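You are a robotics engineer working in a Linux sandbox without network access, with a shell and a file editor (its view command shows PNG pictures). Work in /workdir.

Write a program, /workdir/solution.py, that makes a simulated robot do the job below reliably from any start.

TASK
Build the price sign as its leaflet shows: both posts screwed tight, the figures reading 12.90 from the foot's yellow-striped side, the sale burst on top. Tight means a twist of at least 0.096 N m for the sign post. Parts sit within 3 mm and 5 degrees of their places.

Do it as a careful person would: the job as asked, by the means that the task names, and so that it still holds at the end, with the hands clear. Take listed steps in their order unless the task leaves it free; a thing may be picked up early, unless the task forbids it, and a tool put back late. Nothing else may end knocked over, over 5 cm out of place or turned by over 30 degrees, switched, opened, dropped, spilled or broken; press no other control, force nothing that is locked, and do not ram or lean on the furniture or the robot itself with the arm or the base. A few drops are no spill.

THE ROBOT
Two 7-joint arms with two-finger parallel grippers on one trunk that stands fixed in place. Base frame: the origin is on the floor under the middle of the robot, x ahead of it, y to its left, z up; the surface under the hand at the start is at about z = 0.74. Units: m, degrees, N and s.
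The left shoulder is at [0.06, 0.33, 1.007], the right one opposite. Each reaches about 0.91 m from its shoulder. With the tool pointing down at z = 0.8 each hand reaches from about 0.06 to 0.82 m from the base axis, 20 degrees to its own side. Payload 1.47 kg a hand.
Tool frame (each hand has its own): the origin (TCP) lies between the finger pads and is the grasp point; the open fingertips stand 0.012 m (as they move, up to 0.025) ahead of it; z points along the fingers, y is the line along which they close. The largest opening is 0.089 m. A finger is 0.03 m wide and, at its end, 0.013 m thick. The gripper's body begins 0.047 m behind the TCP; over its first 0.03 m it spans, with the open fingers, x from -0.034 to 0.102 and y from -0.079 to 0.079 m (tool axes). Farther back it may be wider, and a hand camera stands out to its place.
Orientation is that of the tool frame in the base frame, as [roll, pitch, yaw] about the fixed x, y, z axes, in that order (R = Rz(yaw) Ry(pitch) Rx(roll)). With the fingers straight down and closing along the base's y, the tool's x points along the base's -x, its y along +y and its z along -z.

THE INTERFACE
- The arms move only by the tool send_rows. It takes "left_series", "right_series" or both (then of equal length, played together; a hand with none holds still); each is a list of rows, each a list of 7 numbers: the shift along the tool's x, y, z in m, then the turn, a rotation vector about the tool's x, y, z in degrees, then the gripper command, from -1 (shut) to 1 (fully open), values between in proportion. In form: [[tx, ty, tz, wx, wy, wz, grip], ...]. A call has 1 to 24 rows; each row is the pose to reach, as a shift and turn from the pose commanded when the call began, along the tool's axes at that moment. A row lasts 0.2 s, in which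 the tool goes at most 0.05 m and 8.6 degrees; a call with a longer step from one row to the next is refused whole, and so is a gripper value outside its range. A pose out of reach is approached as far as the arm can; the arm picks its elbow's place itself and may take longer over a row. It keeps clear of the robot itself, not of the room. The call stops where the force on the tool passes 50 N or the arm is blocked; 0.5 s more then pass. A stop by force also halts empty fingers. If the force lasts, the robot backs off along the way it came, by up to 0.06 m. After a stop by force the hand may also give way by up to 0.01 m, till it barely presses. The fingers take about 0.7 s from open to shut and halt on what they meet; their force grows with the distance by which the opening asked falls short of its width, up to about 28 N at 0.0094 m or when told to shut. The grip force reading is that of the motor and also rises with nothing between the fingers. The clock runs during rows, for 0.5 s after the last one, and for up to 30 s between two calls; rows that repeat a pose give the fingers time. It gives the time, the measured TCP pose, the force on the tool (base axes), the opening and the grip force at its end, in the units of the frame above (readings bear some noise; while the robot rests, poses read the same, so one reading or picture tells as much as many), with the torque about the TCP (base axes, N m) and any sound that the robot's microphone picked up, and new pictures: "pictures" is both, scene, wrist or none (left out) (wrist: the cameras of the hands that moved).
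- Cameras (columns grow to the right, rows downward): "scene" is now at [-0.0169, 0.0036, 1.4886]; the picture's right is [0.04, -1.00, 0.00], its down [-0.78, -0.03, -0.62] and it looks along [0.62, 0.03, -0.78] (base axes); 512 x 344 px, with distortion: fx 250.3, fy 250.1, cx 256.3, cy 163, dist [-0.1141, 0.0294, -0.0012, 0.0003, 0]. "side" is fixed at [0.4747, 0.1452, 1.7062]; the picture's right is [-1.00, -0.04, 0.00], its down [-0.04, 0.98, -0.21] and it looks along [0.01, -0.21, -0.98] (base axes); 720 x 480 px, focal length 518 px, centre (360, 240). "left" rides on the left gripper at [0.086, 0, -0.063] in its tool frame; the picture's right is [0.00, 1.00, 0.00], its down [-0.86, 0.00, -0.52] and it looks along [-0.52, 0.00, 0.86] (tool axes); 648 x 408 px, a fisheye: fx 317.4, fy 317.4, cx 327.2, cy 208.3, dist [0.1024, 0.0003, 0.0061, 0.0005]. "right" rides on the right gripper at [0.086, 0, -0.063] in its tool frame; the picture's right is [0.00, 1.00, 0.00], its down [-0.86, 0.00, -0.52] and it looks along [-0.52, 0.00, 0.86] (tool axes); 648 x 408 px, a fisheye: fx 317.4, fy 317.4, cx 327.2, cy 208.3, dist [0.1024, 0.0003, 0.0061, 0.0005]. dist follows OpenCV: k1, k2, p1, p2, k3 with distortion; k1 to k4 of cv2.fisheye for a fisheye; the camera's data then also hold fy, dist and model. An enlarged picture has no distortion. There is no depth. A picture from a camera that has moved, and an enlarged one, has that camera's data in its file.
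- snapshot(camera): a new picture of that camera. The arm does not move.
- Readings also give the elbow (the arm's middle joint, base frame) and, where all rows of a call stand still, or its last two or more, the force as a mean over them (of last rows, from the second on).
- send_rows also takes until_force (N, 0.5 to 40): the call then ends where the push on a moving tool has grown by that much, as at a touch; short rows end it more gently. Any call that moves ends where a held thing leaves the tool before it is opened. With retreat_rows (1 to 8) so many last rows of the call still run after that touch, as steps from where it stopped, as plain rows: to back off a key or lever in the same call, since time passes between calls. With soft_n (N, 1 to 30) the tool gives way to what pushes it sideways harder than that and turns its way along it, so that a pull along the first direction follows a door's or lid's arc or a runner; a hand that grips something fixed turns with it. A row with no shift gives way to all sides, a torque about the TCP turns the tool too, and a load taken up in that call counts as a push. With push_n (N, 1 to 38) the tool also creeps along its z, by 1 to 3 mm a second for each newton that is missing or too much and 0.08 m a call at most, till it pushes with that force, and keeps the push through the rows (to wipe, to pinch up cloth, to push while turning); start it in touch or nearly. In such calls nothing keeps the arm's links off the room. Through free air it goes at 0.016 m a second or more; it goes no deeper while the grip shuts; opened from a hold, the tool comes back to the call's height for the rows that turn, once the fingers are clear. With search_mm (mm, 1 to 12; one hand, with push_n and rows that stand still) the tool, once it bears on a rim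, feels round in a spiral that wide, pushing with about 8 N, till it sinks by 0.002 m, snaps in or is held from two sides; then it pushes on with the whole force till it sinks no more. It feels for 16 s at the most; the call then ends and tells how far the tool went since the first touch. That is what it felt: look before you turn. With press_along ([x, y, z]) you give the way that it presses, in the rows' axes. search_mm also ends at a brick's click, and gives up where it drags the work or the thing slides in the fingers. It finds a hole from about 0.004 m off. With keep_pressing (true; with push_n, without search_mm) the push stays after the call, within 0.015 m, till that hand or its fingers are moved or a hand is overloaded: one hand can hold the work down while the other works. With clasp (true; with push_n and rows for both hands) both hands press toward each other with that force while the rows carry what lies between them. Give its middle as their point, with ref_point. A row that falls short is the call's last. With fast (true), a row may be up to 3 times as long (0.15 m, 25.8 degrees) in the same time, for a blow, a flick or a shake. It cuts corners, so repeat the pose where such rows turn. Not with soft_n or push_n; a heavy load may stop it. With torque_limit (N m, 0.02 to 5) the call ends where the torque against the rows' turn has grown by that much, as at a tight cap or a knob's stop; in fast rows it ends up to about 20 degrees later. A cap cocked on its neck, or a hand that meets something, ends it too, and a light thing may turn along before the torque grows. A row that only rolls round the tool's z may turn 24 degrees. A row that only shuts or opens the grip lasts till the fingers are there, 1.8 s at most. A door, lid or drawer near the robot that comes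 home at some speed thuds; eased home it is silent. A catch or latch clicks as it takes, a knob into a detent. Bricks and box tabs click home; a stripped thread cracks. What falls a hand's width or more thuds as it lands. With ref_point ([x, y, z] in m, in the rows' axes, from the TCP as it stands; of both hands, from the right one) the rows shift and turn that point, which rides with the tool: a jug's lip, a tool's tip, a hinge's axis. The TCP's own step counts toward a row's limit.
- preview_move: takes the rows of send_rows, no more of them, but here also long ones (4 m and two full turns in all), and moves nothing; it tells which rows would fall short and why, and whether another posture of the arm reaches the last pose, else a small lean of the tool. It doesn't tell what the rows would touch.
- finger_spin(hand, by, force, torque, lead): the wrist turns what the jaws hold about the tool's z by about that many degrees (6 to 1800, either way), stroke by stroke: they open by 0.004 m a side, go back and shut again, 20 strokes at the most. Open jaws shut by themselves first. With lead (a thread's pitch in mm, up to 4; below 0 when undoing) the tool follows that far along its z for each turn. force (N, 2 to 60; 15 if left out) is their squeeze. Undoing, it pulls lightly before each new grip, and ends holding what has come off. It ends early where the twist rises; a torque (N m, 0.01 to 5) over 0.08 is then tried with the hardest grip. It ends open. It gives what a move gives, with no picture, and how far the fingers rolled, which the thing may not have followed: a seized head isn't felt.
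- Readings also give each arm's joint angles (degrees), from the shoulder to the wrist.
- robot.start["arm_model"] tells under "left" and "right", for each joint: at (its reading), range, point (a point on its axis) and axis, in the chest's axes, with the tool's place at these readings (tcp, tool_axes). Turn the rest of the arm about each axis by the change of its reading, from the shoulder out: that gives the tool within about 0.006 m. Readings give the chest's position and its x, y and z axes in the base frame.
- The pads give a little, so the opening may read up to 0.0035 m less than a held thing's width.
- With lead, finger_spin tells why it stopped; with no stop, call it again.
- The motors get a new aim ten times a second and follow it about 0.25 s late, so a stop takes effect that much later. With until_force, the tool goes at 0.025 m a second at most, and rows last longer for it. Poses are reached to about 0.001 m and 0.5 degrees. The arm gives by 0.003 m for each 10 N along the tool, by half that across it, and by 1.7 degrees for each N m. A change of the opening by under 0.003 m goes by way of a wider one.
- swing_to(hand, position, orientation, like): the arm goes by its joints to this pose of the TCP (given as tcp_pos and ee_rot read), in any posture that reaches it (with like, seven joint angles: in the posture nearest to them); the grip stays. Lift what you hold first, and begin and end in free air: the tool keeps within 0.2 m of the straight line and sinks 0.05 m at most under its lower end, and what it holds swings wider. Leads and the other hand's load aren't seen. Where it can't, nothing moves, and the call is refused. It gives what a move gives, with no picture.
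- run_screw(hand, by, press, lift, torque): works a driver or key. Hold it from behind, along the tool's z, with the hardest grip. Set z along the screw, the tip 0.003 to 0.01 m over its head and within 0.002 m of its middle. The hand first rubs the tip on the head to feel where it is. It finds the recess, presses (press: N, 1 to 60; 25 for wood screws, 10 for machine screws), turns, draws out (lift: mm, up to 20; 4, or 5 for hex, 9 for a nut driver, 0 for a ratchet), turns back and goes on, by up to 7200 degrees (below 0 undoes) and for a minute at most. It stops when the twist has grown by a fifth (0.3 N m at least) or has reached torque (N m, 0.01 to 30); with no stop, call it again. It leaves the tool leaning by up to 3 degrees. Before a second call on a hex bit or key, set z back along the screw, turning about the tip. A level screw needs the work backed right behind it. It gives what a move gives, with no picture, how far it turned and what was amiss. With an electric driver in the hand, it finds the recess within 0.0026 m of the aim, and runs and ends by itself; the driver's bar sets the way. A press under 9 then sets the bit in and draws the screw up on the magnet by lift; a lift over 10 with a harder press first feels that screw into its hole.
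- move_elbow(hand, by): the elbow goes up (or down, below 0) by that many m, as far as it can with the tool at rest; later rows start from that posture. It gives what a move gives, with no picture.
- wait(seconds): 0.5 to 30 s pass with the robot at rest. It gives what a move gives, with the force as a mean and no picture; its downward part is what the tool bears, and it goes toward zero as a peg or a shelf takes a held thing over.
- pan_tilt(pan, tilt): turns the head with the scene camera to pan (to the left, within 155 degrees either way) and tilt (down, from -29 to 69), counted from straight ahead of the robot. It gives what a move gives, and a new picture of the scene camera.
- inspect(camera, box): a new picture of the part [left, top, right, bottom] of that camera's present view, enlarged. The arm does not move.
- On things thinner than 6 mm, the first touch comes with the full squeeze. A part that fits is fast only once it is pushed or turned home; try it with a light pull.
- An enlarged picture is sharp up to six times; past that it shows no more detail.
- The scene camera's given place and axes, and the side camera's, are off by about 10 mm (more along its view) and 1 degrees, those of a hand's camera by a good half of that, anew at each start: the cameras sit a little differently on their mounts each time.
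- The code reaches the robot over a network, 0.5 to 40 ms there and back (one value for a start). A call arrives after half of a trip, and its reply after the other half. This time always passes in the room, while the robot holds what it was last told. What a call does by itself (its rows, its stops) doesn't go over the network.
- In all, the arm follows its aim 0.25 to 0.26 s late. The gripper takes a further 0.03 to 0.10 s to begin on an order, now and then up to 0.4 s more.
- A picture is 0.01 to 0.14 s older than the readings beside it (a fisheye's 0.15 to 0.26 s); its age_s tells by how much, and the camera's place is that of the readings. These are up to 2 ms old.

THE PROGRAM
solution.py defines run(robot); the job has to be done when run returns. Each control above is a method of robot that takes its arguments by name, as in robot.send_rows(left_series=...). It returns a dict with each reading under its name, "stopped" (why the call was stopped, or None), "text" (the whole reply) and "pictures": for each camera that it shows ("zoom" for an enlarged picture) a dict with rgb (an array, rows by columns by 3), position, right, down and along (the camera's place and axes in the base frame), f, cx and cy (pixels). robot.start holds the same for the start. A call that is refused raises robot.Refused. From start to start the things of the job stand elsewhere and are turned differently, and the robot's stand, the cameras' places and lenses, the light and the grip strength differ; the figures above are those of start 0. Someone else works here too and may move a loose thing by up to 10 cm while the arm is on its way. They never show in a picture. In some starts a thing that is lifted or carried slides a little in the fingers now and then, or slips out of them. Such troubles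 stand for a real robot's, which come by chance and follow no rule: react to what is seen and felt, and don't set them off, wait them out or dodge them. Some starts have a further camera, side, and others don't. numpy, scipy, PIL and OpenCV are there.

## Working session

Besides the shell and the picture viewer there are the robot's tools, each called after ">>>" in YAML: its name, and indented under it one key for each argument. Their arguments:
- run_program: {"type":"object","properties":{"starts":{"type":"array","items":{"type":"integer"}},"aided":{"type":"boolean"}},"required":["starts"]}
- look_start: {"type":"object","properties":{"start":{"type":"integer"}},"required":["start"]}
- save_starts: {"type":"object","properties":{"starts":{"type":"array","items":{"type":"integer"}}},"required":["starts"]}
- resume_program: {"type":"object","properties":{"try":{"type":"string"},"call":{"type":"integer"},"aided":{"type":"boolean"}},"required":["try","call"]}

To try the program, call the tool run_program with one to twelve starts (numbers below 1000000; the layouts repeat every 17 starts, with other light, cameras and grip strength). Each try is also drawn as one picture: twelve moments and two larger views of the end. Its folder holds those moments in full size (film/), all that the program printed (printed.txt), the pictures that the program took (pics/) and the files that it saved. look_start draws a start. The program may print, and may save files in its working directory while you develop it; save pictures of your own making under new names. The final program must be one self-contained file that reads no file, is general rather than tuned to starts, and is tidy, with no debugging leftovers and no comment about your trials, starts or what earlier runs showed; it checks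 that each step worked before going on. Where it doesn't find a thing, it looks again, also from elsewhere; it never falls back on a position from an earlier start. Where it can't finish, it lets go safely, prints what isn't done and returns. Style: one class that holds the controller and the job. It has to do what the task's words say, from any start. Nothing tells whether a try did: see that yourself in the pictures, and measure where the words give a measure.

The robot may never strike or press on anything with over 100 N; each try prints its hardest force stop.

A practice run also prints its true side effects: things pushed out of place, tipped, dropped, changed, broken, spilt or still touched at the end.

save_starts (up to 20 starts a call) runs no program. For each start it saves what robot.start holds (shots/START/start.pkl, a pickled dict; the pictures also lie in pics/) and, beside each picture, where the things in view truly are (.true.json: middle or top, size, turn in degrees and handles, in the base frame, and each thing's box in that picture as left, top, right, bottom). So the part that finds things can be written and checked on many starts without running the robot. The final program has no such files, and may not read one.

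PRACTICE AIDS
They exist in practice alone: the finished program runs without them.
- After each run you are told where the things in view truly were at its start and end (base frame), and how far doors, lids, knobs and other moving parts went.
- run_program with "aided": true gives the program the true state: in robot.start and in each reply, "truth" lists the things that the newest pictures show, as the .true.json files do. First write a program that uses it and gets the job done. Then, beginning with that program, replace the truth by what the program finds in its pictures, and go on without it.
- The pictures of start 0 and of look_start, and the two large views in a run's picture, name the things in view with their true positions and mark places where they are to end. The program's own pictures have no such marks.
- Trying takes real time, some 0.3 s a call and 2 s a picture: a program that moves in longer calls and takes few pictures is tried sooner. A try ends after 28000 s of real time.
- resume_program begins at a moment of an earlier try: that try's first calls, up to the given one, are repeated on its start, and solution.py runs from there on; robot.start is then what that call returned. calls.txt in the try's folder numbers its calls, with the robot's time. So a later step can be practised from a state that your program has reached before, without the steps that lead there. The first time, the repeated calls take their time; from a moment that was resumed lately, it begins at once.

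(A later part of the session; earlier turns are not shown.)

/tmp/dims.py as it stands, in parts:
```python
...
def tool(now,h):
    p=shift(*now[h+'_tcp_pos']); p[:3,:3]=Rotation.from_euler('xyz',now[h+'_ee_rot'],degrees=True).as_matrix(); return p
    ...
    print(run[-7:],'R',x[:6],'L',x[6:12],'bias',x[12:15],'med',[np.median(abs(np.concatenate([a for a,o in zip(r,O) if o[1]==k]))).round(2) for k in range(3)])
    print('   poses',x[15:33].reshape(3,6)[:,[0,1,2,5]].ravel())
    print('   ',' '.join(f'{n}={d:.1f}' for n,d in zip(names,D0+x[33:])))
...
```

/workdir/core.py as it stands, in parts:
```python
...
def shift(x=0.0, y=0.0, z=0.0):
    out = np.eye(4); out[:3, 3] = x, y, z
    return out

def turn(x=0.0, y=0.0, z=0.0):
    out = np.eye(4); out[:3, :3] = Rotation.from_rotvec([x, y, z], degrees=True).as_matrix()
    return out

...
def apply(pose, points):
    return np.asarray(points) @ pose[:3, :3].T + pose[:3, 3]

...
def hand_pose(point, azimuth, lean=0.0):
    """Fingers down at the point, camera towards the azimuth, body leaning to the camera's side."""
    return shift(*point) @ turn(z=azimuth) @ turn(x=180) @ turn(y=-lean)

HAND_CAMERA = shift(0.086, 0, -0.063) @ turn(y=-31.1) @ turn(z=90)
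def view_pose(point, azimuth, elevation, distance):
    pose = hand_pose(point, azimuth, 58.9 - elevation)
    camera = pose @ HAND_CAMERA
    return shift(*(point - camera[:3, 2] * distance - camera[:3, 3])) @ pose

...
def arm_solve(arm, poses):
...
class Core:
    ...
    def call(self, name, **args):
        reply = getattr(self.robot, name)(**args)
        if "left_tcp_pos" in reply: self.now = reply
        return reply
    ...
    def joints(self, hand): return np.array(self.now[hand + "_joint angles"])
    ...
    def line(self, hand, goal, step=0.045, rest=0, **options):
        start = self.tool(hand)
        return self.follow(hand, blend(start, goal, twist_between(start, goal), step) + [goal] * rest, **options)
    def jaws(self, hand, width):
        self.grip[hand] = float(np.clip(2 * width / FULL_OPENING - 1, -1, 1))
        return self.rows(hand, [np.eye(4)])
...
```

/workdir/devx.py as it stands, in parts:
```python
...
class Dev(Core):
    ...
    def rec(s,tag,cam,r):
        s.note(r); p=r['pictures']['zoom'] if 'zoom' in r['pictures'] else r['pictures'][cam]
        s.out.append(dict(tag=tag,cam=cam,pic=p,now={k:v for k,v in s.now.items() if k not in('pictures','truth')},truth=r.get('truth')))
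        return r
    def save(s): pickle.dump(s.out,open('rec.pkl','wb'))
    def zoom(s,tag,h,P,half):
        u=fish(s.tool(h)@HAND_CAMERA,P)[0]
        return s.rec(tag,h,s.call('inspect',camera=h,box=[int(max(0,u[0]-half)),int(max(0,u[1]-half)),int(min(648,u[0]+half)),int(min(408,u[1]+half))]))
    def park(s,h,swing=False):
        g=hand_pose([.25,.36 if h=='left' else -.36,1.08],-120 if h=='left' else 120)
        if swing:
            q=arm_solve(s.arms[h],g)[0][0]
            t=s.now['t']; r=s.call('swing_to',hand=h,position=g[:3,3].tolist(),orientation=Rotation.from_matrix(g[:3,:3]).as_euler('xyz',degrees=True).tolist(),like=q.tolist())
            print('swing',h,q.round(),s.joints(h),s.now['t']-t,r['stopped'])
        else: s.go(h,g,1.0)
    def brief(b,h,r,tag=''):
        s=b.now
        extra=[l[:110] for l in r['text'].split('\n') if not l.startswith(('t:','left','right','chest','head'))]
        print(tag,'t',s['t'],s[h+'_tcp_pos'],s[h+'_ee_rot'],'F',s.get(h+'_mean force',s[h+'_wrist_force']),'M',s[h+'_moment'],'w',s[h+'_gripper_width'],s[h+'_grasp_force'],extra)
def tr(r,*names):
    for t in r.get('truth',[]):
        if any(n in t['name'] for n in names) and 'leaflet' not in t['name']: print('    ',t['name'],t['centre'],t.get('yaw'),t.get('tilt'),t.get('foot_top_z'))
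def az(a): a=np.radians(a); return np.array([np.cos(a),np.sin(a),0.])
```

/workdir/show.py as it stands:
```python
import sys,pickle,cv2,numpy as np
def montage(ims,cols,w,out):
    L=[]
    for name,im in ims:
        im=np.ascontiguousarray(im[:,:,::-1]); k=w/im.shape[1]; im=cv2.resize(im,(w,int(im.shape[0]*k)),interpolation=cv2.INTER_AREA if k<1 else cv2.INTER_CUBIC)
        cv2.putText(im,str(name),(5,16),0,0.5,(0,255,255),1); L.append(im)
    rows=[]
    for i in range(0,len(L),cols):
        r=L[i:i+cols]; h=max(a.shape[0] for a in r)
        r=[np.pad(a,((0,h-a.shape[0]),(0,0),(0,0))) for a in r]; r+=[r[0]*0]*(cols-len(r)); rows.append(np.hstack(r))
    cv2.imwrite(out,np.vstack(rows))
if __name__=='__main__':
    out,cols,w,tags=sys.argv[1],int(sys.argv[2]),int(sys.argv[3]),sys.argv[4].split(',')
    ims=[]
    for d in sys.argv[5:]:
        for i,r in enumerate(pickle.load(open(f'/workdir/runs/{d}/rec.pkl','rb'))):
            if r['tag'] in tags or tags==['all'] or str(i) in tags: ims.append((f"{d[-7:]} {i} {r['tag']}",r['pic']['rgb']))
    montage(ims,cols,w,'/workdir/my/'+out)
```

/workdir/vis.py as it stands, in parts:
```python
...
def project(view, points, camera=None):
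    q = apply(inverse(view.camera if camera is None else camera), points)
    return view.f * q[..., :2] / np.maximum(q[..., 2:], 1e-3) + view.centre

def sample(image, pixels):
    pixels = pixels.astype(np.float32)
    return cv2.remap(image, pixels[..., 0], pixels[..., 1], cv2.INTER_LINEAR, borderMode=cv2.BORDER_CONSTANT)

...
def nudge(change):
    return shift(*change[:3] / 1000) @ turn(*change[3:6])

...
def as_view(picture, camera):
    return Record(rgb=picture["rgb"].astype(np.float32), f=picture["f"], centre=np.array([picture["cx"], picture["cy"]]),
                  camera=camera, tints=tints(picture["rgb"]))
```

View /workdir/my/b.png

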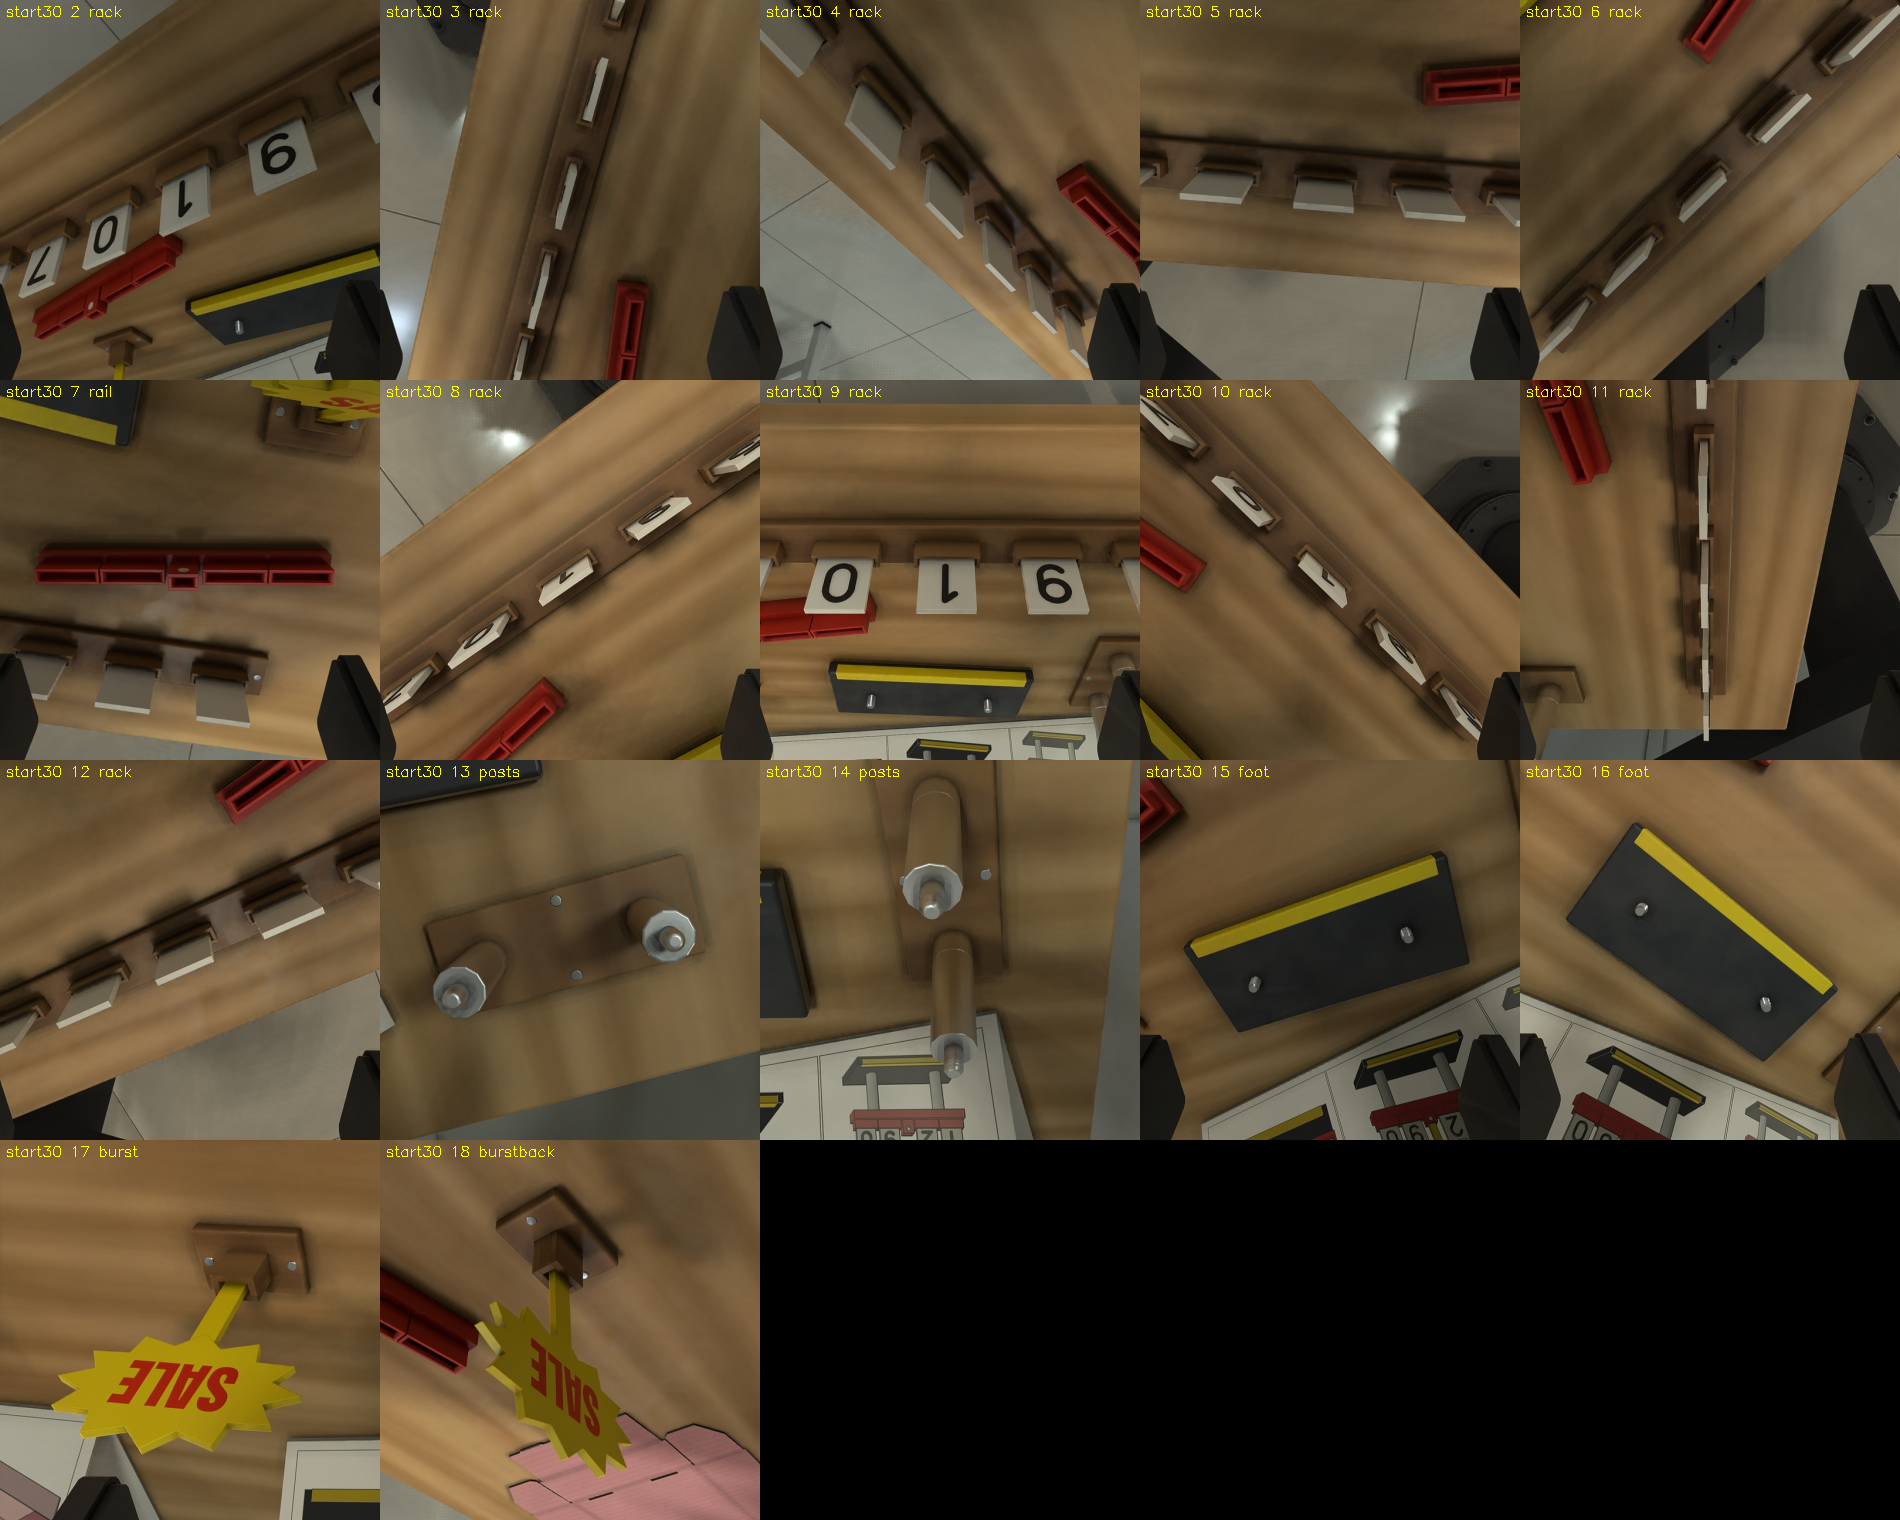

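```bash
cd /workdir; cat >> devx.py <<'E'
def swing(b,h,g):
    q,ok,_=arm_solve(b.arms[h],g)
    r=b.call('swing_to',hand=h,position=g[:3,3].tolist(),orientation=Rotation.from_matrix(g[:3,:3]).as_euler('xyz',degrees=True).tolist(),like=q[0].tolist())
    print('swing',h,ok[0],q[0].round(),(b.joints(h)-q[0]).round(),b.now['t'],r['stopped'] or '')
    return r
E
cat > solution.py <<'E'
import sys; sys.path.insert(0,'/workdir')
from devx import *
def run(robot):
    b=Dev(robot)
    b.park('left',True); b.park('right',True)
    r=b.rec('scene','scene',b.call('pan_tilt',pan=0,tilt=48))
    P=np.array([.42,.1,1.0])
    swing(b,'left',hand_pose(P,-90+180))
    swing(b,'right',view_pose(P+[0,0,.05],-90,5,.3))
    for w in(0,.022,.045,.089):
        b.jaws('left',w); b.zoom('g','right',P+[0,0,.05],130)
    b.jaws('left',.022)
    swing(b,'left',hand_pose(P,0)); b.zoom('g','right',P+[0,0,.05],130)
    b.park('right',True)
    f=b.T['sign foot']; c=np.array(f['centre']); s=c-.06*az(f['yaw']); s[2]=.757+.027
    print(f)
    a=f['yaw']
    swing(b,'left',hand_pose(s+[0,0,.08],a))
    b.line('left',hand_pose(s+[0,0,.01],a),rest=2)
    r=b.line('left',hand_pose(s-[0,0,.01],a),step=.005,until_force=3); b.brief('left',r,'touch')
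    b.line('left',shift(z=.003)@b.tool('left'),rest=1)
    r=b.jaws('left',0); b.brief('left',r,'shut')
    def st(tag):
        r=b.rec(tag,'left',b.call('snapshot',camera='left')); tr(r,'foot')
    st('a')
    for d,t in((.03*az(a+180),0),(.03*az(a+180),0),(.03*az(a-90),0),(np.zeros(3),-20),(np.zeros(3),20)):
        r=b.line('left',shift(*d)@b.tool('left')@turn(z=-t),step=.008); b.brief('left',r,'drag'); st('a')
    r=b.line('left',shift(z=.02)@b.tool('left'),step=.008,rest=3); b.brief('left',r,'lift'); st('a')
    r=b.line('left',shift(z=-.02)@b.tool('left'),step=.008,rest=1)
    b.jaws('left',.03); b.line('left',shift(z=.08)@b.tool('left'))
    b.save()
E
```

```text
(no output)
```

>>> run_program:
  starts: [16]
  aided: true

```text
start 16: the program ran to its end; ended at 45 s after 38 calls; force stops 0; side effects: none; picture: runs/010_start16/film.png
truly, at the start (base frame, m): sign foot middle [0.712, 0.024, 0.754], turned -35.0 degrees; figure rail middle [0.632, -0.061, 0.759], turned -53.0 degrees; figure one tile middle [0.518, -0.113, 0.776], turned -45.0 degrees; figure two tile middle [0.66, -0.255, 0.776], turned -45.0 degrees; figure nine tile middle [0.471, -0.066, 0.776], turned -45.0 degrees; figure zero tile middle [0.566, -0.16, 0.776], turned -45.0 degrees; sale burst middle [0.82, -0.135, 0.812], turned -45.0 degrees; sign post middle [0.507, 0.104, 0.789], turned -45.0 degrees; sign post middle [0.564, 0.161, 0.789], turned -45.0 degrees; figure five tile middle [0.424, -0.018, 0.776], turned -45.0 degrees; figure seven tile middle [0.613, -0.208, 0.776], turned -45.0 degrees
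truly, at the end (base frame, m): sign foot middle [0.685, 0.043, 0.754], turned -36.0 degrees; figure rail middle [0.632, -0.061, 0.759], turned -53.0 degrees; figure one tile middle [0.518, -0.113, 0.776], turned -45.0 degrees; figure two tile middle [0.66, -0.255, 0.776], turned -45.0 degrees; figure nine tile middle [0.471, -0.066, 0.776], turned -45.0 degrees; figure zero tile middle [0.566, -0.16, 0.776], turned -45.0 degrees; sale burst middle [0.82, -0.135, 0.812], turned -45.0 degrees; sign post middle [0.507, 0.104, 0.789], turned -45.0 degrees; sign post middle [0.564, 0.161, 0.789], turned -45.0 degrees; figure five tile middle [0.424, -0.018, 0.776], turned -45.0 degrees; price sign leaflet middle [0.867, 0.15, 0.873], turned -45.0 degrees; figure seven tile middle [0.613, -0.208, 0.776], turned -45.0 degrees
swing left [ 34. -63. -20. 139. -18. 102. -99.] [ 33.9 -63.  -19.7 139.  -18.1 102.  -99.1] 1.7 None
swing right [ 34. -63. -20. 139. -18. 102. -99.] [ 34.1 -63.1 -20.1 139.  -18.  102.  -99. ] 1.5000000000000002 None
swing left True [ 54. -10. -20. 121.  -4.  68. 126.] [-7.  1.  7. -0.  1.  0. -1.] 9.3 
swing right True [ 33. -24. -20. 131.  49.  66.  84.] [-3.  0.  2. -0.  1.  1. -1.] 13.6 
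swing left True [ 54. -10. -20. 121.  -4.  68.  36.] [ 2. -0. -2. -0. -1.  0.  0.] 21.6 
swing right [ 34. -63. -20. 139. -18. 102. -99.] [ 34.4 -63.2 -19.9 139.  -18.2 102.3 -98.9] 4.299999999999997 None
{'name': 'sign foot', 'centre': [0.712, 0.024, 0.754], 'size': [0.2, 0.09, 0.029], 'yaw': -35.0, 'tilt': 0, 'foot_top_z': [0.74, 0.769]}
swing left True [ 37.  46. -20.  70.  15.  67. -18.] [-1.  0.  2. -0. -1.  0.  1.] 27.7 
touch t 30.5 [0.6632, 0.0583, 0.7824] [-179.9, 0.0, -35.0] F [-0.5, 1.1, 0.9] M [-0.06, 0.0, 0.01] w 0.0215 0.0 ['stopped in row 5 (left hand): the force on the tool changed by as much as was asked; the commanded pose now li']
shut t 32.5 [0.663, 0.0586, 0.7855] [-179.9, 0.0, -35.0] F [-0.74, -0.33, 0.07] M [-0.02, 0.01, -0.02] w 0.0077 19.8 []
     sign foot [0.712, 0.024, 0.754] -36.0 0 [0.74, 0.769]
drag t 33.9 [0.6416, 0.0737, 0.7864] [-179.9, -0.8, -35.1] F [6.1, -6.6, -1.0] M [-0.13, -0.18, 0.0] w 0.0077 20.1 []
     sign foot [0.697, 0.034, 0.754] -36.0 0 [0.74, 0.769]
drag t 35.5 [0.6144, 0.0957, 0.7842] [-179.8, 0.0, -34.8] F [-0.6, -0.3, -0.6] M [-0.05, -0.02, -0.02] w 0.0 16.4 ['stopped in row 4 (left hand): the held thing left the tool; the commanded pose is now the measured one']
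     sign foot [0.685, 0.043, 0.754] -36.0 0 [0.74, 0.769]
drag t 36.8 [0.5968, 0.0703, 0.7838] [-179.8, -0.1, -34.8] F [0.7, 0.5, -0.2] M [-0.02, -0.01, -0.01] w 0.0 16.4 []
     sign foot [0.685, 0.043, 0.754] -36.0 0 [0.74, 0.769]
drag t 38.1 [0.5977, 0.0709, 0.7841] [-179.6, 0.0, -55.0] F [-0.2, -0.1, 0.8] M [-0.02, 0.0, 0.01] w 0.0 16.0 []
     sign foot [0.685, 0.043, 0.754] -36.0 0 [0.74, 0.769]
drag t 39.2 [0.5976, 0.0708, 0.7842] [-179.7, 0.0, -34.9] F [0.4, -0.2, -0.2] M [0.0, 0.03, 0.0] w 0.0 17.1 []
     sign foot [0.685, 0.043, 0.754] -36.0 0 [0.74, 0.769]
lift t 41.0 [0.5974, 0.0701, 0.804] [-179.7, 0.0, -35.0] F [0.01, 0.17, -0.11] M [0.02, 0.02, 0.03] w 0.0 16.6 []
     sign foot [0.685, 0.043, 0.754] -36.0 0 [0.74, 0.769]
```

```bash
cd /workdir; cat > /tmp/g.py <<'E'
import sys; sys.path.insert(0,'/workdir')
from vis import *
import pickle
from show import montage
def tool(now,h):
    p=shift(*now[h+'_tcp_pos']); p[:3,:3]=Rotation.from_euler('xyz',now[h+'_ee_rot'],degrees=True).as_matrix(); return p
R=[r for r in pickle.load(open('/workdir/runs/010_start16/rec.pkl','rb')) if r['tag']=='g']
ims=[]
for i,r in enumerate(R):
    v=as_view(r['pic'],tool(r['now'],'right')@HAND_CAMERA); T=tool(r['now'],'left')
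    a,b=np.meshgrid(np.arange(-120,120,1/2.5),np.arange(-180,40,1/2.5))
    P=np.stack([0*a,a,b] if i<4 else [a,0*a,b],-1)/1000
    im=sample(v.rgb,project(v,apply(T,P))); im=(255*(im/255)**.6).astype(np.uint8)
    for k in range(0,600,50):
        im[k::1000,::4]=(0,255,0); im[::4,k]=(0,255,0)
    im[450,:]=(255,0,0); im[:,300]=(255,0,0)
    ims.append((r['now']['left_gripper_width'],im))
montage(ims,3,600,'/workdir/my/a.png')
E
python3 /tmp/g.py
```

```text
(no output)
```

View /workdir/my/a.png

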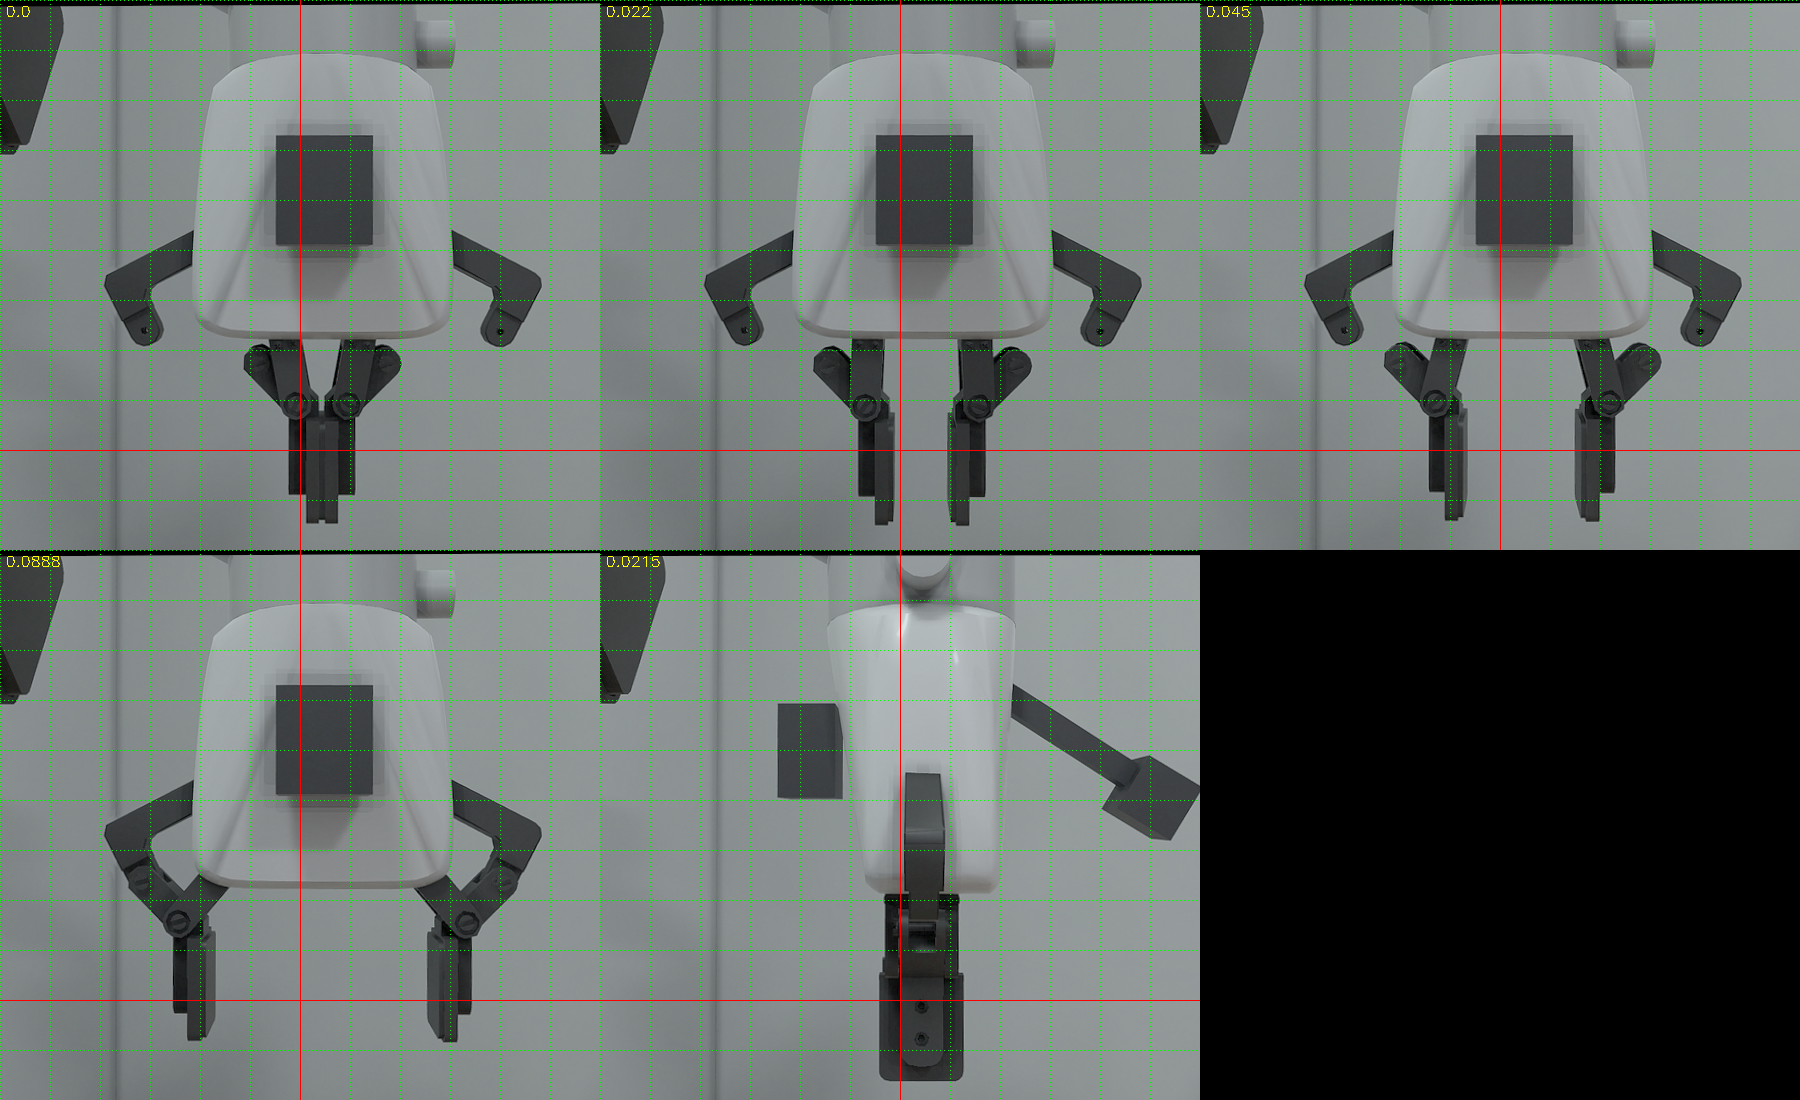

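```bash
cd /workdir; sed -i "s#^    print('   poses'#    pickle.dump(x,open(run+'/cal.pkl','wb'))\n    print('   poses'#" /tmp/dims.py; python3 /tmp/dims.py pic | cut -c1-260; python3 /tmp/dims.py tcp | cut -c1-260; cat > /tmp/b.py <<'E'
import sys; sys.path.insert(0,'/workdir')
from vis import *
import pickle,glob
from show import montage
def tool(now,h):
    p=shift(*now[h+'_tcp_pos']); p[:3,:3]=Rotation.from_euler('xyz',now[h+'_ee_rot'],degrees=True).as_matrix(); return p
ims=[]
for run in sorted(glob.glob('/workdir/runs/009_*')):
    R=pickle.load(open(run+'/rec.pkl','rb')); T={t['name']:t for r in R for t in r['truth']}; x=pickle.load(open(run+'/cal.pkl','rb'))
    for r in R:
        if r['tag']!='burst': continue
        v=as_view(r['pic'],shift(*x[12:15]/1000)@tool(r['now'],'left')@HAND_CAMERA@nudge(x[6:12]))
        t=T['sale burst']; print(t)
        B=shift(*t['centre'][:2],.748)@turn(z=t['yaw'])
        a,b=np.meshgrid(np.arange(-70,70,1/4),np.arange(140,-10,-1/4))
        im=sample(v.rgb,project(v,apply(B,np.stack([a,0*a-2,b],-1)/1000))); im=(255*(im/255)**.7).astype(np.uint8)
        im[::40,::4]=(0,255,0); im[::4,::40]=(0,255,0)
        ims.append((run[-7:],im))
montage(ims,3,560,'/workdir/my/a.png')
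E
python3 /tmp/b.py
```

```text
start17 R [  4.87   1.12 -11.98  -0.39   0.04   0.12] L [ 3.97 -6.1  -9.7  -0.16  0.27  0.07] bias [-0.63 -1.34  2.51] med [np.float64(0.17), np.float64(0.31), np.float64(0.31)]
   poses [ 0.44  0.33  0.94  0.68  0.59 -0.64  1.07 -0.34  0.6   0.27  0.7   0.1 ]
    fL=198.3 fW=90.0 fH=16.2 sL=187.8 sIn=33.9 sOut=45.8 sTop=16.5 sBot=5.0 rL=203.7 rW=21.0 rH=17.0 kL=43.1 kW=11.9 kH=29.2 k1=34.0 k2=79.2 cL=19.6 cW=12.0 cH=38.5 tW=36.6 tT=4.2 tH=64.0 tPitch=66.8
start18 R [  1.4   -3.91 -12.04   0.54  -0.82  -0.38] L [-2.83  4.25  6.69  0.27  0.18  0.05] bias [-3.05 -0.19  1.37] med [np.float64(0.13), np.float64(0.37), np.float64(0.26)]
   poses [-0.75 -2.69  2.85 -0.32 -0.03  0.1   1.    0.17 -0.13 -0.78  2.04 -0.25]
    fL=198.0 fW=90.0 fH=15.1 sL=189.0 sIn=31.9 sOut=43.7 sTop=16.3 sBot=6.8 rL=204.9 rW=20.5 rH=19.1 kL=43.2 kW=12.7 kH=29.7 k1=34.0 k2=79.3 cL=19.0 cW=13.0 cH=39.2 tW=36.6 tT=5.9 tH=64.0 tPitch=67.6
start22 R [ 0.    1.31 -7.98  0.58 -0.6   0.11] L [-1.69  7.79 -4.36  0.39 -0.78 -0.21] bias [-1.62 -1.99  2.41] med [np.float64(0.29), np.float64(0.43), np.float64(0.31)]
   poses [-1.12  0.59  5.01  0.42 -0.59  0.46  2.04  0.16  0.03 -0.63  2.85  0.01]
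    fL=199.3 fW=90.0 fH=12.9 sL=186.5 sIn=34.6 sOut=46.1 sTop=13.5 sBot=12.4 rL=204.2 rW=22.0 rH=15.8 kL=42.8 kW=10.8 kH=29.8 k1=34.1 k2=78.7 cL=18.8 cW=11.4 cH=39.0 tW=37.2 tT=4.6 tH=64.0 tPitch=67.2
start23 R [ 4.92  3.55 -9.37  0.94  0.03 -0.84] L [ 0.85 -2.22  8.81  0.68 -0.18 -0.07] bias [ 2.54 -0.1  -0.16] med [np.float64(0.16), np.float64(0.1), np.float64(0.25)]
   poses [ 1.38 -2.67  0.74  0.4   1.33  0.7  -0.04  0.65  0.51  2.61  1.5   0.24]
    fL=199.0 fW=90.0 fH=15.3 sL=187.3 sIn=36.4 sOut=44.9 sTop=16.1 sBot=6.2 rL=203.4 rW=22.1 rH=16.6 kL=43.0 kW=12.0 kH=29.3 k1=34.0 k2=78.9 cL=19.6 cW=12.3 cH=39.4 tW=36.4 tT=5.6 tH=64.0 tPitch=66.9
start30 R [  4.73  -0.85 -12.69  -0.01  -0.19  -0.15] L [ 3.78  0.06 -4.28  0.76 -0.06  0.11] bias [1.19 0.62 1.33] med [np.float64(0.21), np.float64(0.38), np.float64(0.19)]
   poses [-0.73 -0.09  1.69  0.45  0.39 -0.88  0.35 -0.05 -0.35  1.54  1.59 -0.01]
    fL=198.8 fW=90.0 fH=15.0 sL=183.6 sIn=32.6 sOut=44.2 sTop=16.3 sBot=6.6 rL=202.6 rW=21.8 rH=14.4 kL=42.7 kW=10.8 kH=30.0 k1=34.0 k2=78.3 cL=18.4 cW=10.8 cH=39.1 tW=36.2 tT=3.5 tH=64.0 tPitch=67.2
start33 R [-3.03  5.36 -3.68  0.05 -0.04  0.06] L [ 4.88  5.06  0.84 -0.36 -0.18 -0.51] bias [-1.35  1.04  5.5 ] med [np.float64(0.25), np.float64(0.19), np.float64(0.2)]
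   poses [ 0.11 -1.85  4.71 -0.38 -0.49  0.25  3.65  0.14 -0.77  0.03  3.57  0.07]
    fL=199.7 fW=90.0 fH=15.7 sL=185.5 sIn=31.8 sOut=43.4 sTop=16.3 sBot=6.6 rL=204.3 rW=22.1 rH=15.0 kL=42.7 kW=10.9 kH=29.5 k1=34.2 k2=78.6 cL=19.6 cW=11.2 cH=39.0 tW=36.1 tT=4.1 tH=64.0 tPitch=67.2
start17 R [  4.72   0.88 -11.71  -0.4    0.11   0.06] L [  3.75  -6.07 -10.19  -0.17   0.32   0.03] bias [-0.08  0.67  1.44] med [np.float64(0.16), np.float64(0.34), np.float64(0.31)]
   poses [ 0.59 -0.82 -0.13  0.74 -0.17  0.43 -0.18 -0.28 -0.01  1.13 -0.48  0.17]
    fL=198.2 fW=90.0 fH=16.0 sL=188.7 sIn=33.9 sOut=45.9 sTop=16.4 sBot=5.0 rL=203.5 rW=21.0 rH=17.1 kL=43.1 kW=11.9 kH=29.2 k1=34.0 k2=79.2 cL=19.2 cW=12.2 cH=38.6 tW=36.4 tT=4.2 tH=64.0 tPitch=66.8
start18 R [  0.6   -4.25 -11.57   0.47  -0.64  -0.46] L [-2.94  3.52  6.56  0.11  0.2  -0.03] bias [-1.56  0.78  0.77] med [np.float64(0.18), np.float64(0.43), np.float64(0.17)]
   poses [-0.88 -2.15  2.16 -0.16 -0.02 -0.55  0.15  0.23 -0.17 -0.01  1.13 -0.19]
    fL=197.8 fW=90.0 fH=15.1 sL=187.9 sIn=31.9 sOut=43.6 sTop=16.2 sBot=6.7 rL=205.0 rW=20.6 rH=18.6 kL=43.3 kW=12.6 kH=29.7 k1=33.9 k2=79.2 cL=18.8 cW=12.7 cH=39.2 tW=36.7 tT=5.5 tH=64.0 tPitch=67.5
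start22 R [ 1.04  0.99 -7.16  0.58 -0.76  0.02] L [-1.6   7.2  -4.23  0.33 -0.74 -0.36] bias [-0.68  0.36  1.74] med [np.float64(0.19), np.float64(0.39), np.float64(0.21)]
   poses [-0.18  0.47  0.4   0.42  0.37 -0.22 -0.02  0.18 -0.82 -0.17  1.35  0.03]
    fL=199.7 fW=90.0 fH=15.3 sL=186.9 sIn=36.7 sOut=45.8 sTop=16.2 sBot=6.1 rL=204.8 rW=22.1 rH=15.8 kL=42.9 kW=10.9 kH=29.9 k1=34.2 k2=78.9 cL=19.1 cW=11.3 cH=39.1 tW=36.9 tT=4.5 tH=64.0 tPitch=67.0
start23 R [ 2.37  1.44 -8.59  0.54  0.46 -0.6 ] L [ 3.   -4.58  9.58  0.44 -0.61  0.25] bias [ 0.42 -0.17  1.35] med [np.float64(0.15), np.float64(0.07), np.float64(0.26)]
   poses [ 0.27 -0.71  2.91  0.06  0.33  0.52 -0.5   0.38  0.25  0.98  1.19 -0.04]
    fL=199.2 fW=90.0 fH=12.5 sL=184.2 sIn=34.1 sOut=45.0 sTop=14.0 sBot=11.7 rL=202.3 rW=21.7 rH=17.1 kL=42.8 kW=11.7 kH=29.6 k1=34.0 k2=78.6 cL=19.6 cW=12.1 cH=39.3 tW=35.7 tT=4.2 tH=64.0 tPitch=67.3
start30 R [  4.65  -2.33 -11.53  -0.26  -0.15  -0.06] L [ 3.98 -0.88 -5.04  0.51 -0.12  0.14] bias [ 0.1  -0.67  0.09] med [np.float64(0.2), np.float64(0.39), np.float64(0.21)]
   poses [-0.24 -1.13  0.81  0.37  0.28  0.33 -0.7  -0.17 -0.01  0.63 -0.26 -0.12]
    fL=198.6 fW=90.0 fH=15.1 sL=183.7 sIn=32.5 sOut=44.1 sTop=16.1 sBot=6.5 rL=202.8 rW=21.8 rH=14.7 kL=42.5 kW=11.0 kH=29.5 k1=34.0 k2=78.0 cL=17.9 cW=11.1 cH=38.8 tW=35.9 tT=3.7 tH=64.0 tPitch=67.3
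start33 R [-2.56  5.05 -2.61  0.09 -0.08  0.13] L [ 3.38  5.38  0.84 -0.3   0.08 -0.49] bias [0.02 0.27 4.35] med [np.float64(0.2), np.float64(0.13), np.float64(0.3)]
   poses [ 0.74 -0.86  2.48 -0.38 -0.09  0.54  1.65  0.09 -0.06  0.27  1.91  0.02]
    fL=200.2 fW=90.0 fH=15.1 sL=185.6 sIn=32.7 sOut=44.4 sTop=16.3 sBot=6.7 rL=204.2 rW=22.1 rH=14.9 kL=43.2 kW=11.0 kH=29.4 k1=34.3 k2=78.3 cL=19.5 cW=11.6 cH=38.7 tW=36.1 tT=4.4 tH=64.0 tPitch=67.3
{'name': 'sale burst', 'centre': [0.714, -0.099, 0.812], 'size': [0.112, 0.004, 0.129], 'yaw': -45.0, 'tilt': 2, 'foot_top_z': [0.748, 0.877]}
{'name': 'sale burst', 'centre': [0.855, -0.029, 0.812], 'size': [0.112, 0.004, 0.129], 'yaw': -45.0, 'tilt': 2, 'foot_top_z': [0.748, 0.877]}
{'name': 'sale burst', 'centre': [0.784, -0.099, 0.812], 'size': [0.112, 0.004, 0.129], 'yaw': -45.0, 'tilt': 2, 'foot_top_z': [0.748, 0.877]}
{'name': 'sale burst', 'centre': [0.82, 0.007, 0.812], 'size': [0.112, 0.004, 0.129], 'yaw': -45.0, 'tilt': 2, 'foot_top_z': [0.748, 0.877]}
{'name': 'sale burst', 'centre': [0.714, -0.099, 0.812], 'size': [0.112, 0.004, 0.129], 'yaw': -45.0, 'tilt': 2, 'foot_top_z': [0.748, 0.877]}
{'name': 'sale burst', 'centre': [0.82, -0.135, 0.812], 'size': [0.112, 0.004, 0.129], 'yaw': -45.0, 'tilt': 2, 'foot_top_z': [0.748, 0.877]}
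```

View /workdir/my/a.png

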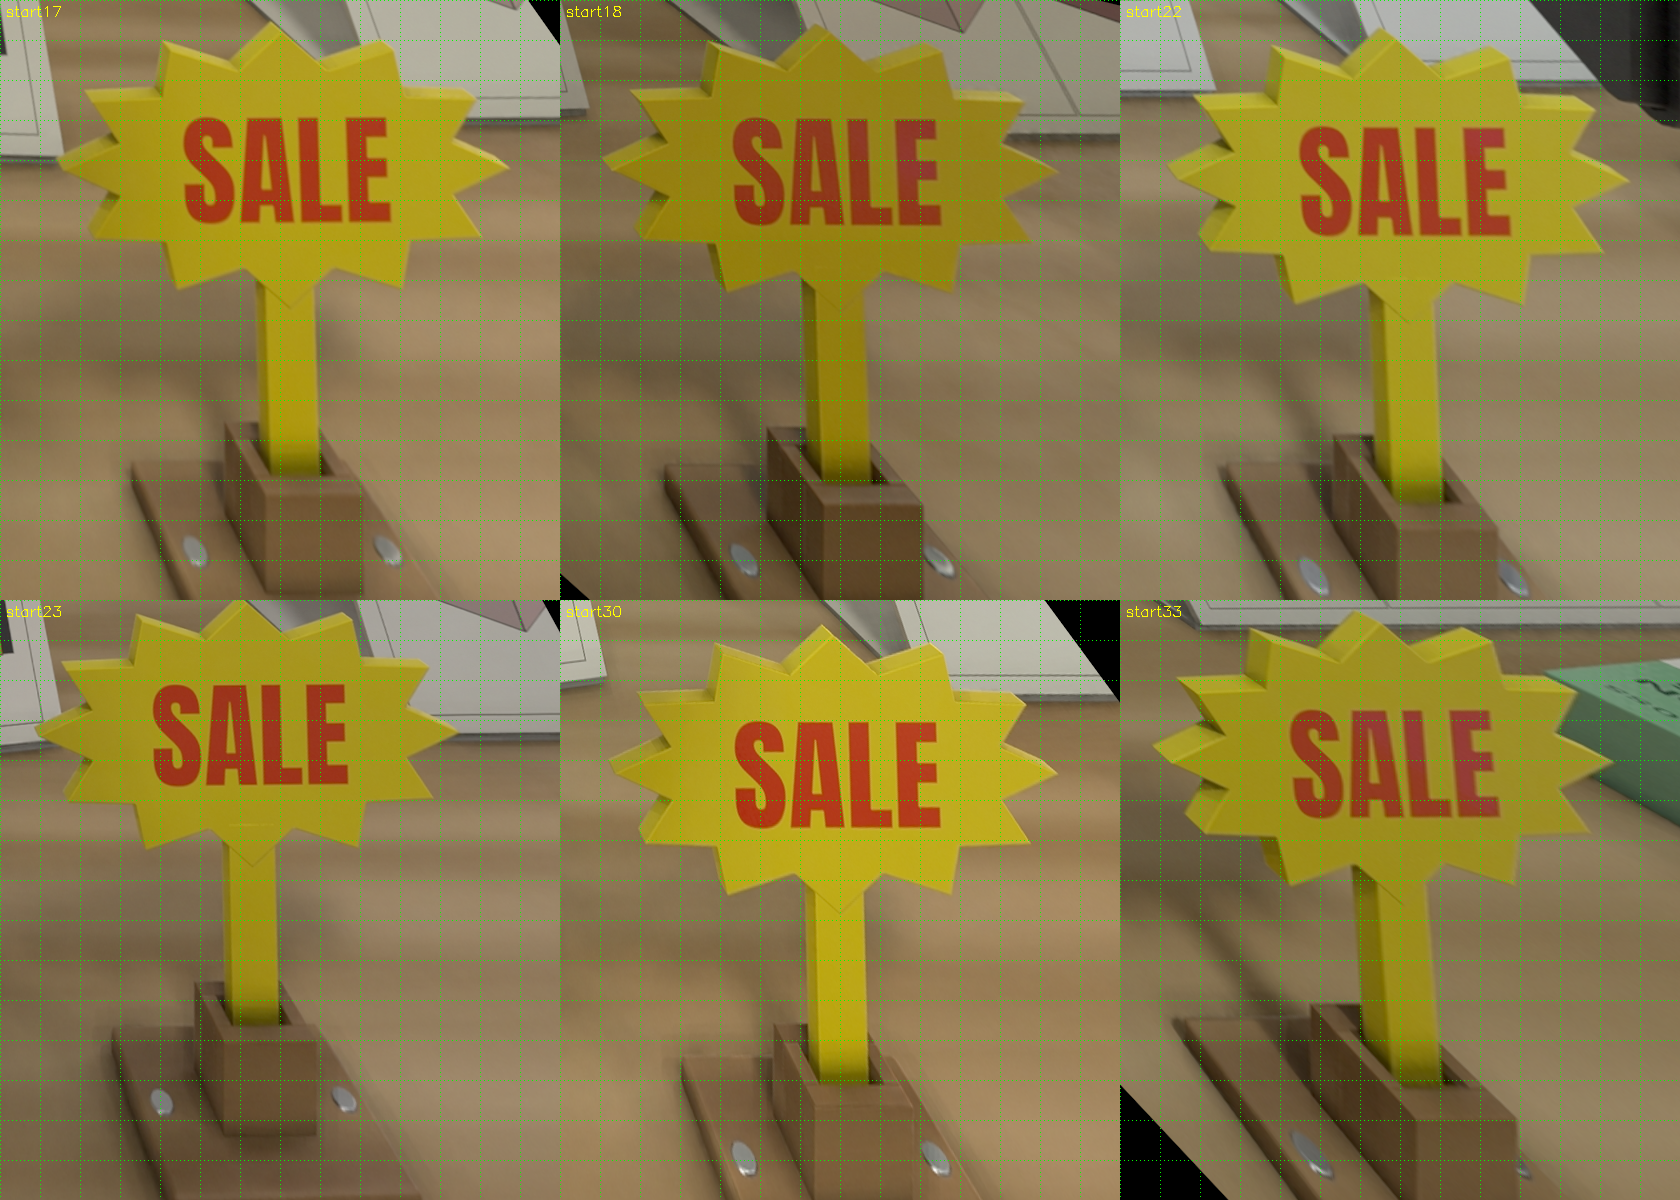

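```bash
cd /workdir; grep -h -o "stopped[^\"]*" runs/00[567]*/calls.txt runs/010*/calls.txt | sed 's/[0-9.]\+/N/g' | sort | uniq -c | cut -c1-400; sed -n 18,30p runs/010_start16/calls.txt | cut -c1-300; python3 - <<'E'
import pickle
m=pickle.load(open('/workdir/shots/0/start.pkl','rb'))
print(m['arm_model']['left']); print(m.keys())
E
cat runs/007_start0/printed.txt | cut -c1-420 | head -20
```

```text
18 27.7 s swing_to
19 29.0 s send_rows
20 30.5 s send_rows
21 31.4 s send_rows
22 32.5 s send_rows
23 32.5 s snapshot
24 33.9 s send_rows
25 33.9 s snapshot
26 35.5 s send_rows
27 35.5 s snapshot
28 36.8 s send_rows
29 36.8 s snapshot
30 38.1 s send_rows
{'at': [71.04, -29.94, -45.48, 118.9, -20.99, 83.54, -147.88], 'range': [[-175.0, 175.0], [-116.0, 118.0], [-175.0, 175.0], [-3.0, 181.0], [-175.0, 175.0], [-95.0, 178.0], [-175.0, 175.0]], 'point': [[0.06, 0.33, 0.0], [0.06, 0.33, 0.0], [0.0125, 0.4683, 0.2539], [0.0583, 0.4503, 0.2723], [0.3681, 0.2885, 0.3056], [0.3681, 0.2885, 0.3056], [0.4325, 0.2481, 0.2086]], 'axis': [[0.0, 0.0, -1.0], [0.9457, 0.3249, 0.0], [0.1622, -0.472, -0.8665], [0.4623, 0.8122, -0.3559], [-0.8416, 0.5283, 0.1125], [0.5317, 0.8469, 0.0], [0.0, 0.0, 1.0]], 'slides': [False, False, False, False, False, False, False], 'tcp': [0.4325, 0.2481, 0.0588], 'tool_axes': [[-1.0, 0.0, 0.0], [0.0, 1.0, 0.0], [0.0, 0.0, -1.0]]}
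dict_keys(['stopped', 'text', 't', 'left_tcp_pos', 'left_ee_rot', 'left_wrist_force', 'left_moment', 'left_gripper_width', 'left_grasp_force', 'left_joint angles', 'left_elbow', 'right_tcp_pos', 'right_ee_rot', 'right_wrist_force', 'right_moment', 'right_gripper_width', 'right_grasp_force', 'right_joint angles', 'right_elbow', 'chest position', 'chest axes', 'head pan, tilt', 'pictures', 'arm_model'])
STOPPED finger_spin the twist at the wrist rose to the torque asked for
 t 118.2 [0.4623, 0.0839, 0.8119] [180.0, 0.6, -77.3] F [-0.2, -0.5, 0.8] M [-0.01, -0.01, 0.01] w 0.0297 0.0 j7 -41.6 ['fingers rolled: 2.0', 'strokes: 2', 'stopped: the twist at the wrist rose to the torque asked for']
     sign foot [0.521, 0.07, 0.754] 167.0 0 [0.74, 0.769]
     sign post [0.462, 0.084, 0.799] -41.0 0 [0.757, 0.84]
     sign post [0.457, 0.196, 0.789] -45.0 0 [0.748, 0.831]
STOPPED finger_spin the twist at the wrist rose to the torque asked for
 t 129.1 [0.4623, 0.084, 0.8119] [-180.0, 0.6, -79.1] F [-0.5, -0.3, -0.2] M [-0.01, -0.03, 0.01] w 0.0297 0.0 j7 -43.3 ['fingers rolled: 2.0', 'strokes: 2', 'stopped: the twist at the wrist rose to the torque asked for']
     sign foot [0.521, 0.07, 0.754] 167.0 0 [0.74, 0.769]
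     sign post [0.462, 0.084, 0.799] -41.0 0 [0.757, 0.84]
     sign post [0.457, 0.196, 0.789] -45.0 0 [0.748, 0.831]
STOPPED finger_spin the twist at the wrist rose to the torque asked for
 t 140.2 [0.4623, 0.0841, 0.8119] [180.0, 0.6, -81.1] F [-0.2, -0.1, -0.5] M [0.02, 0.02, 0.01] w 0.0297 0.1 j7 -45.2 ['fingers rolled: 2.0', 'strokes: 2', 'stopped: the twist at the wrist rose to the torque asked for']
     sign foot [0.521, 0.07, 0.754] 167.0 0 [0.74, 0.769]
     sign post [0.462, 0.084, 0.799] -41.0 0 [0.757, 0.84]
     sign post [0.457, 0.196, 0.789] -45.0 0 [0.748, 0.831]
2.93 times; it has an f, cx and cy of its own
```

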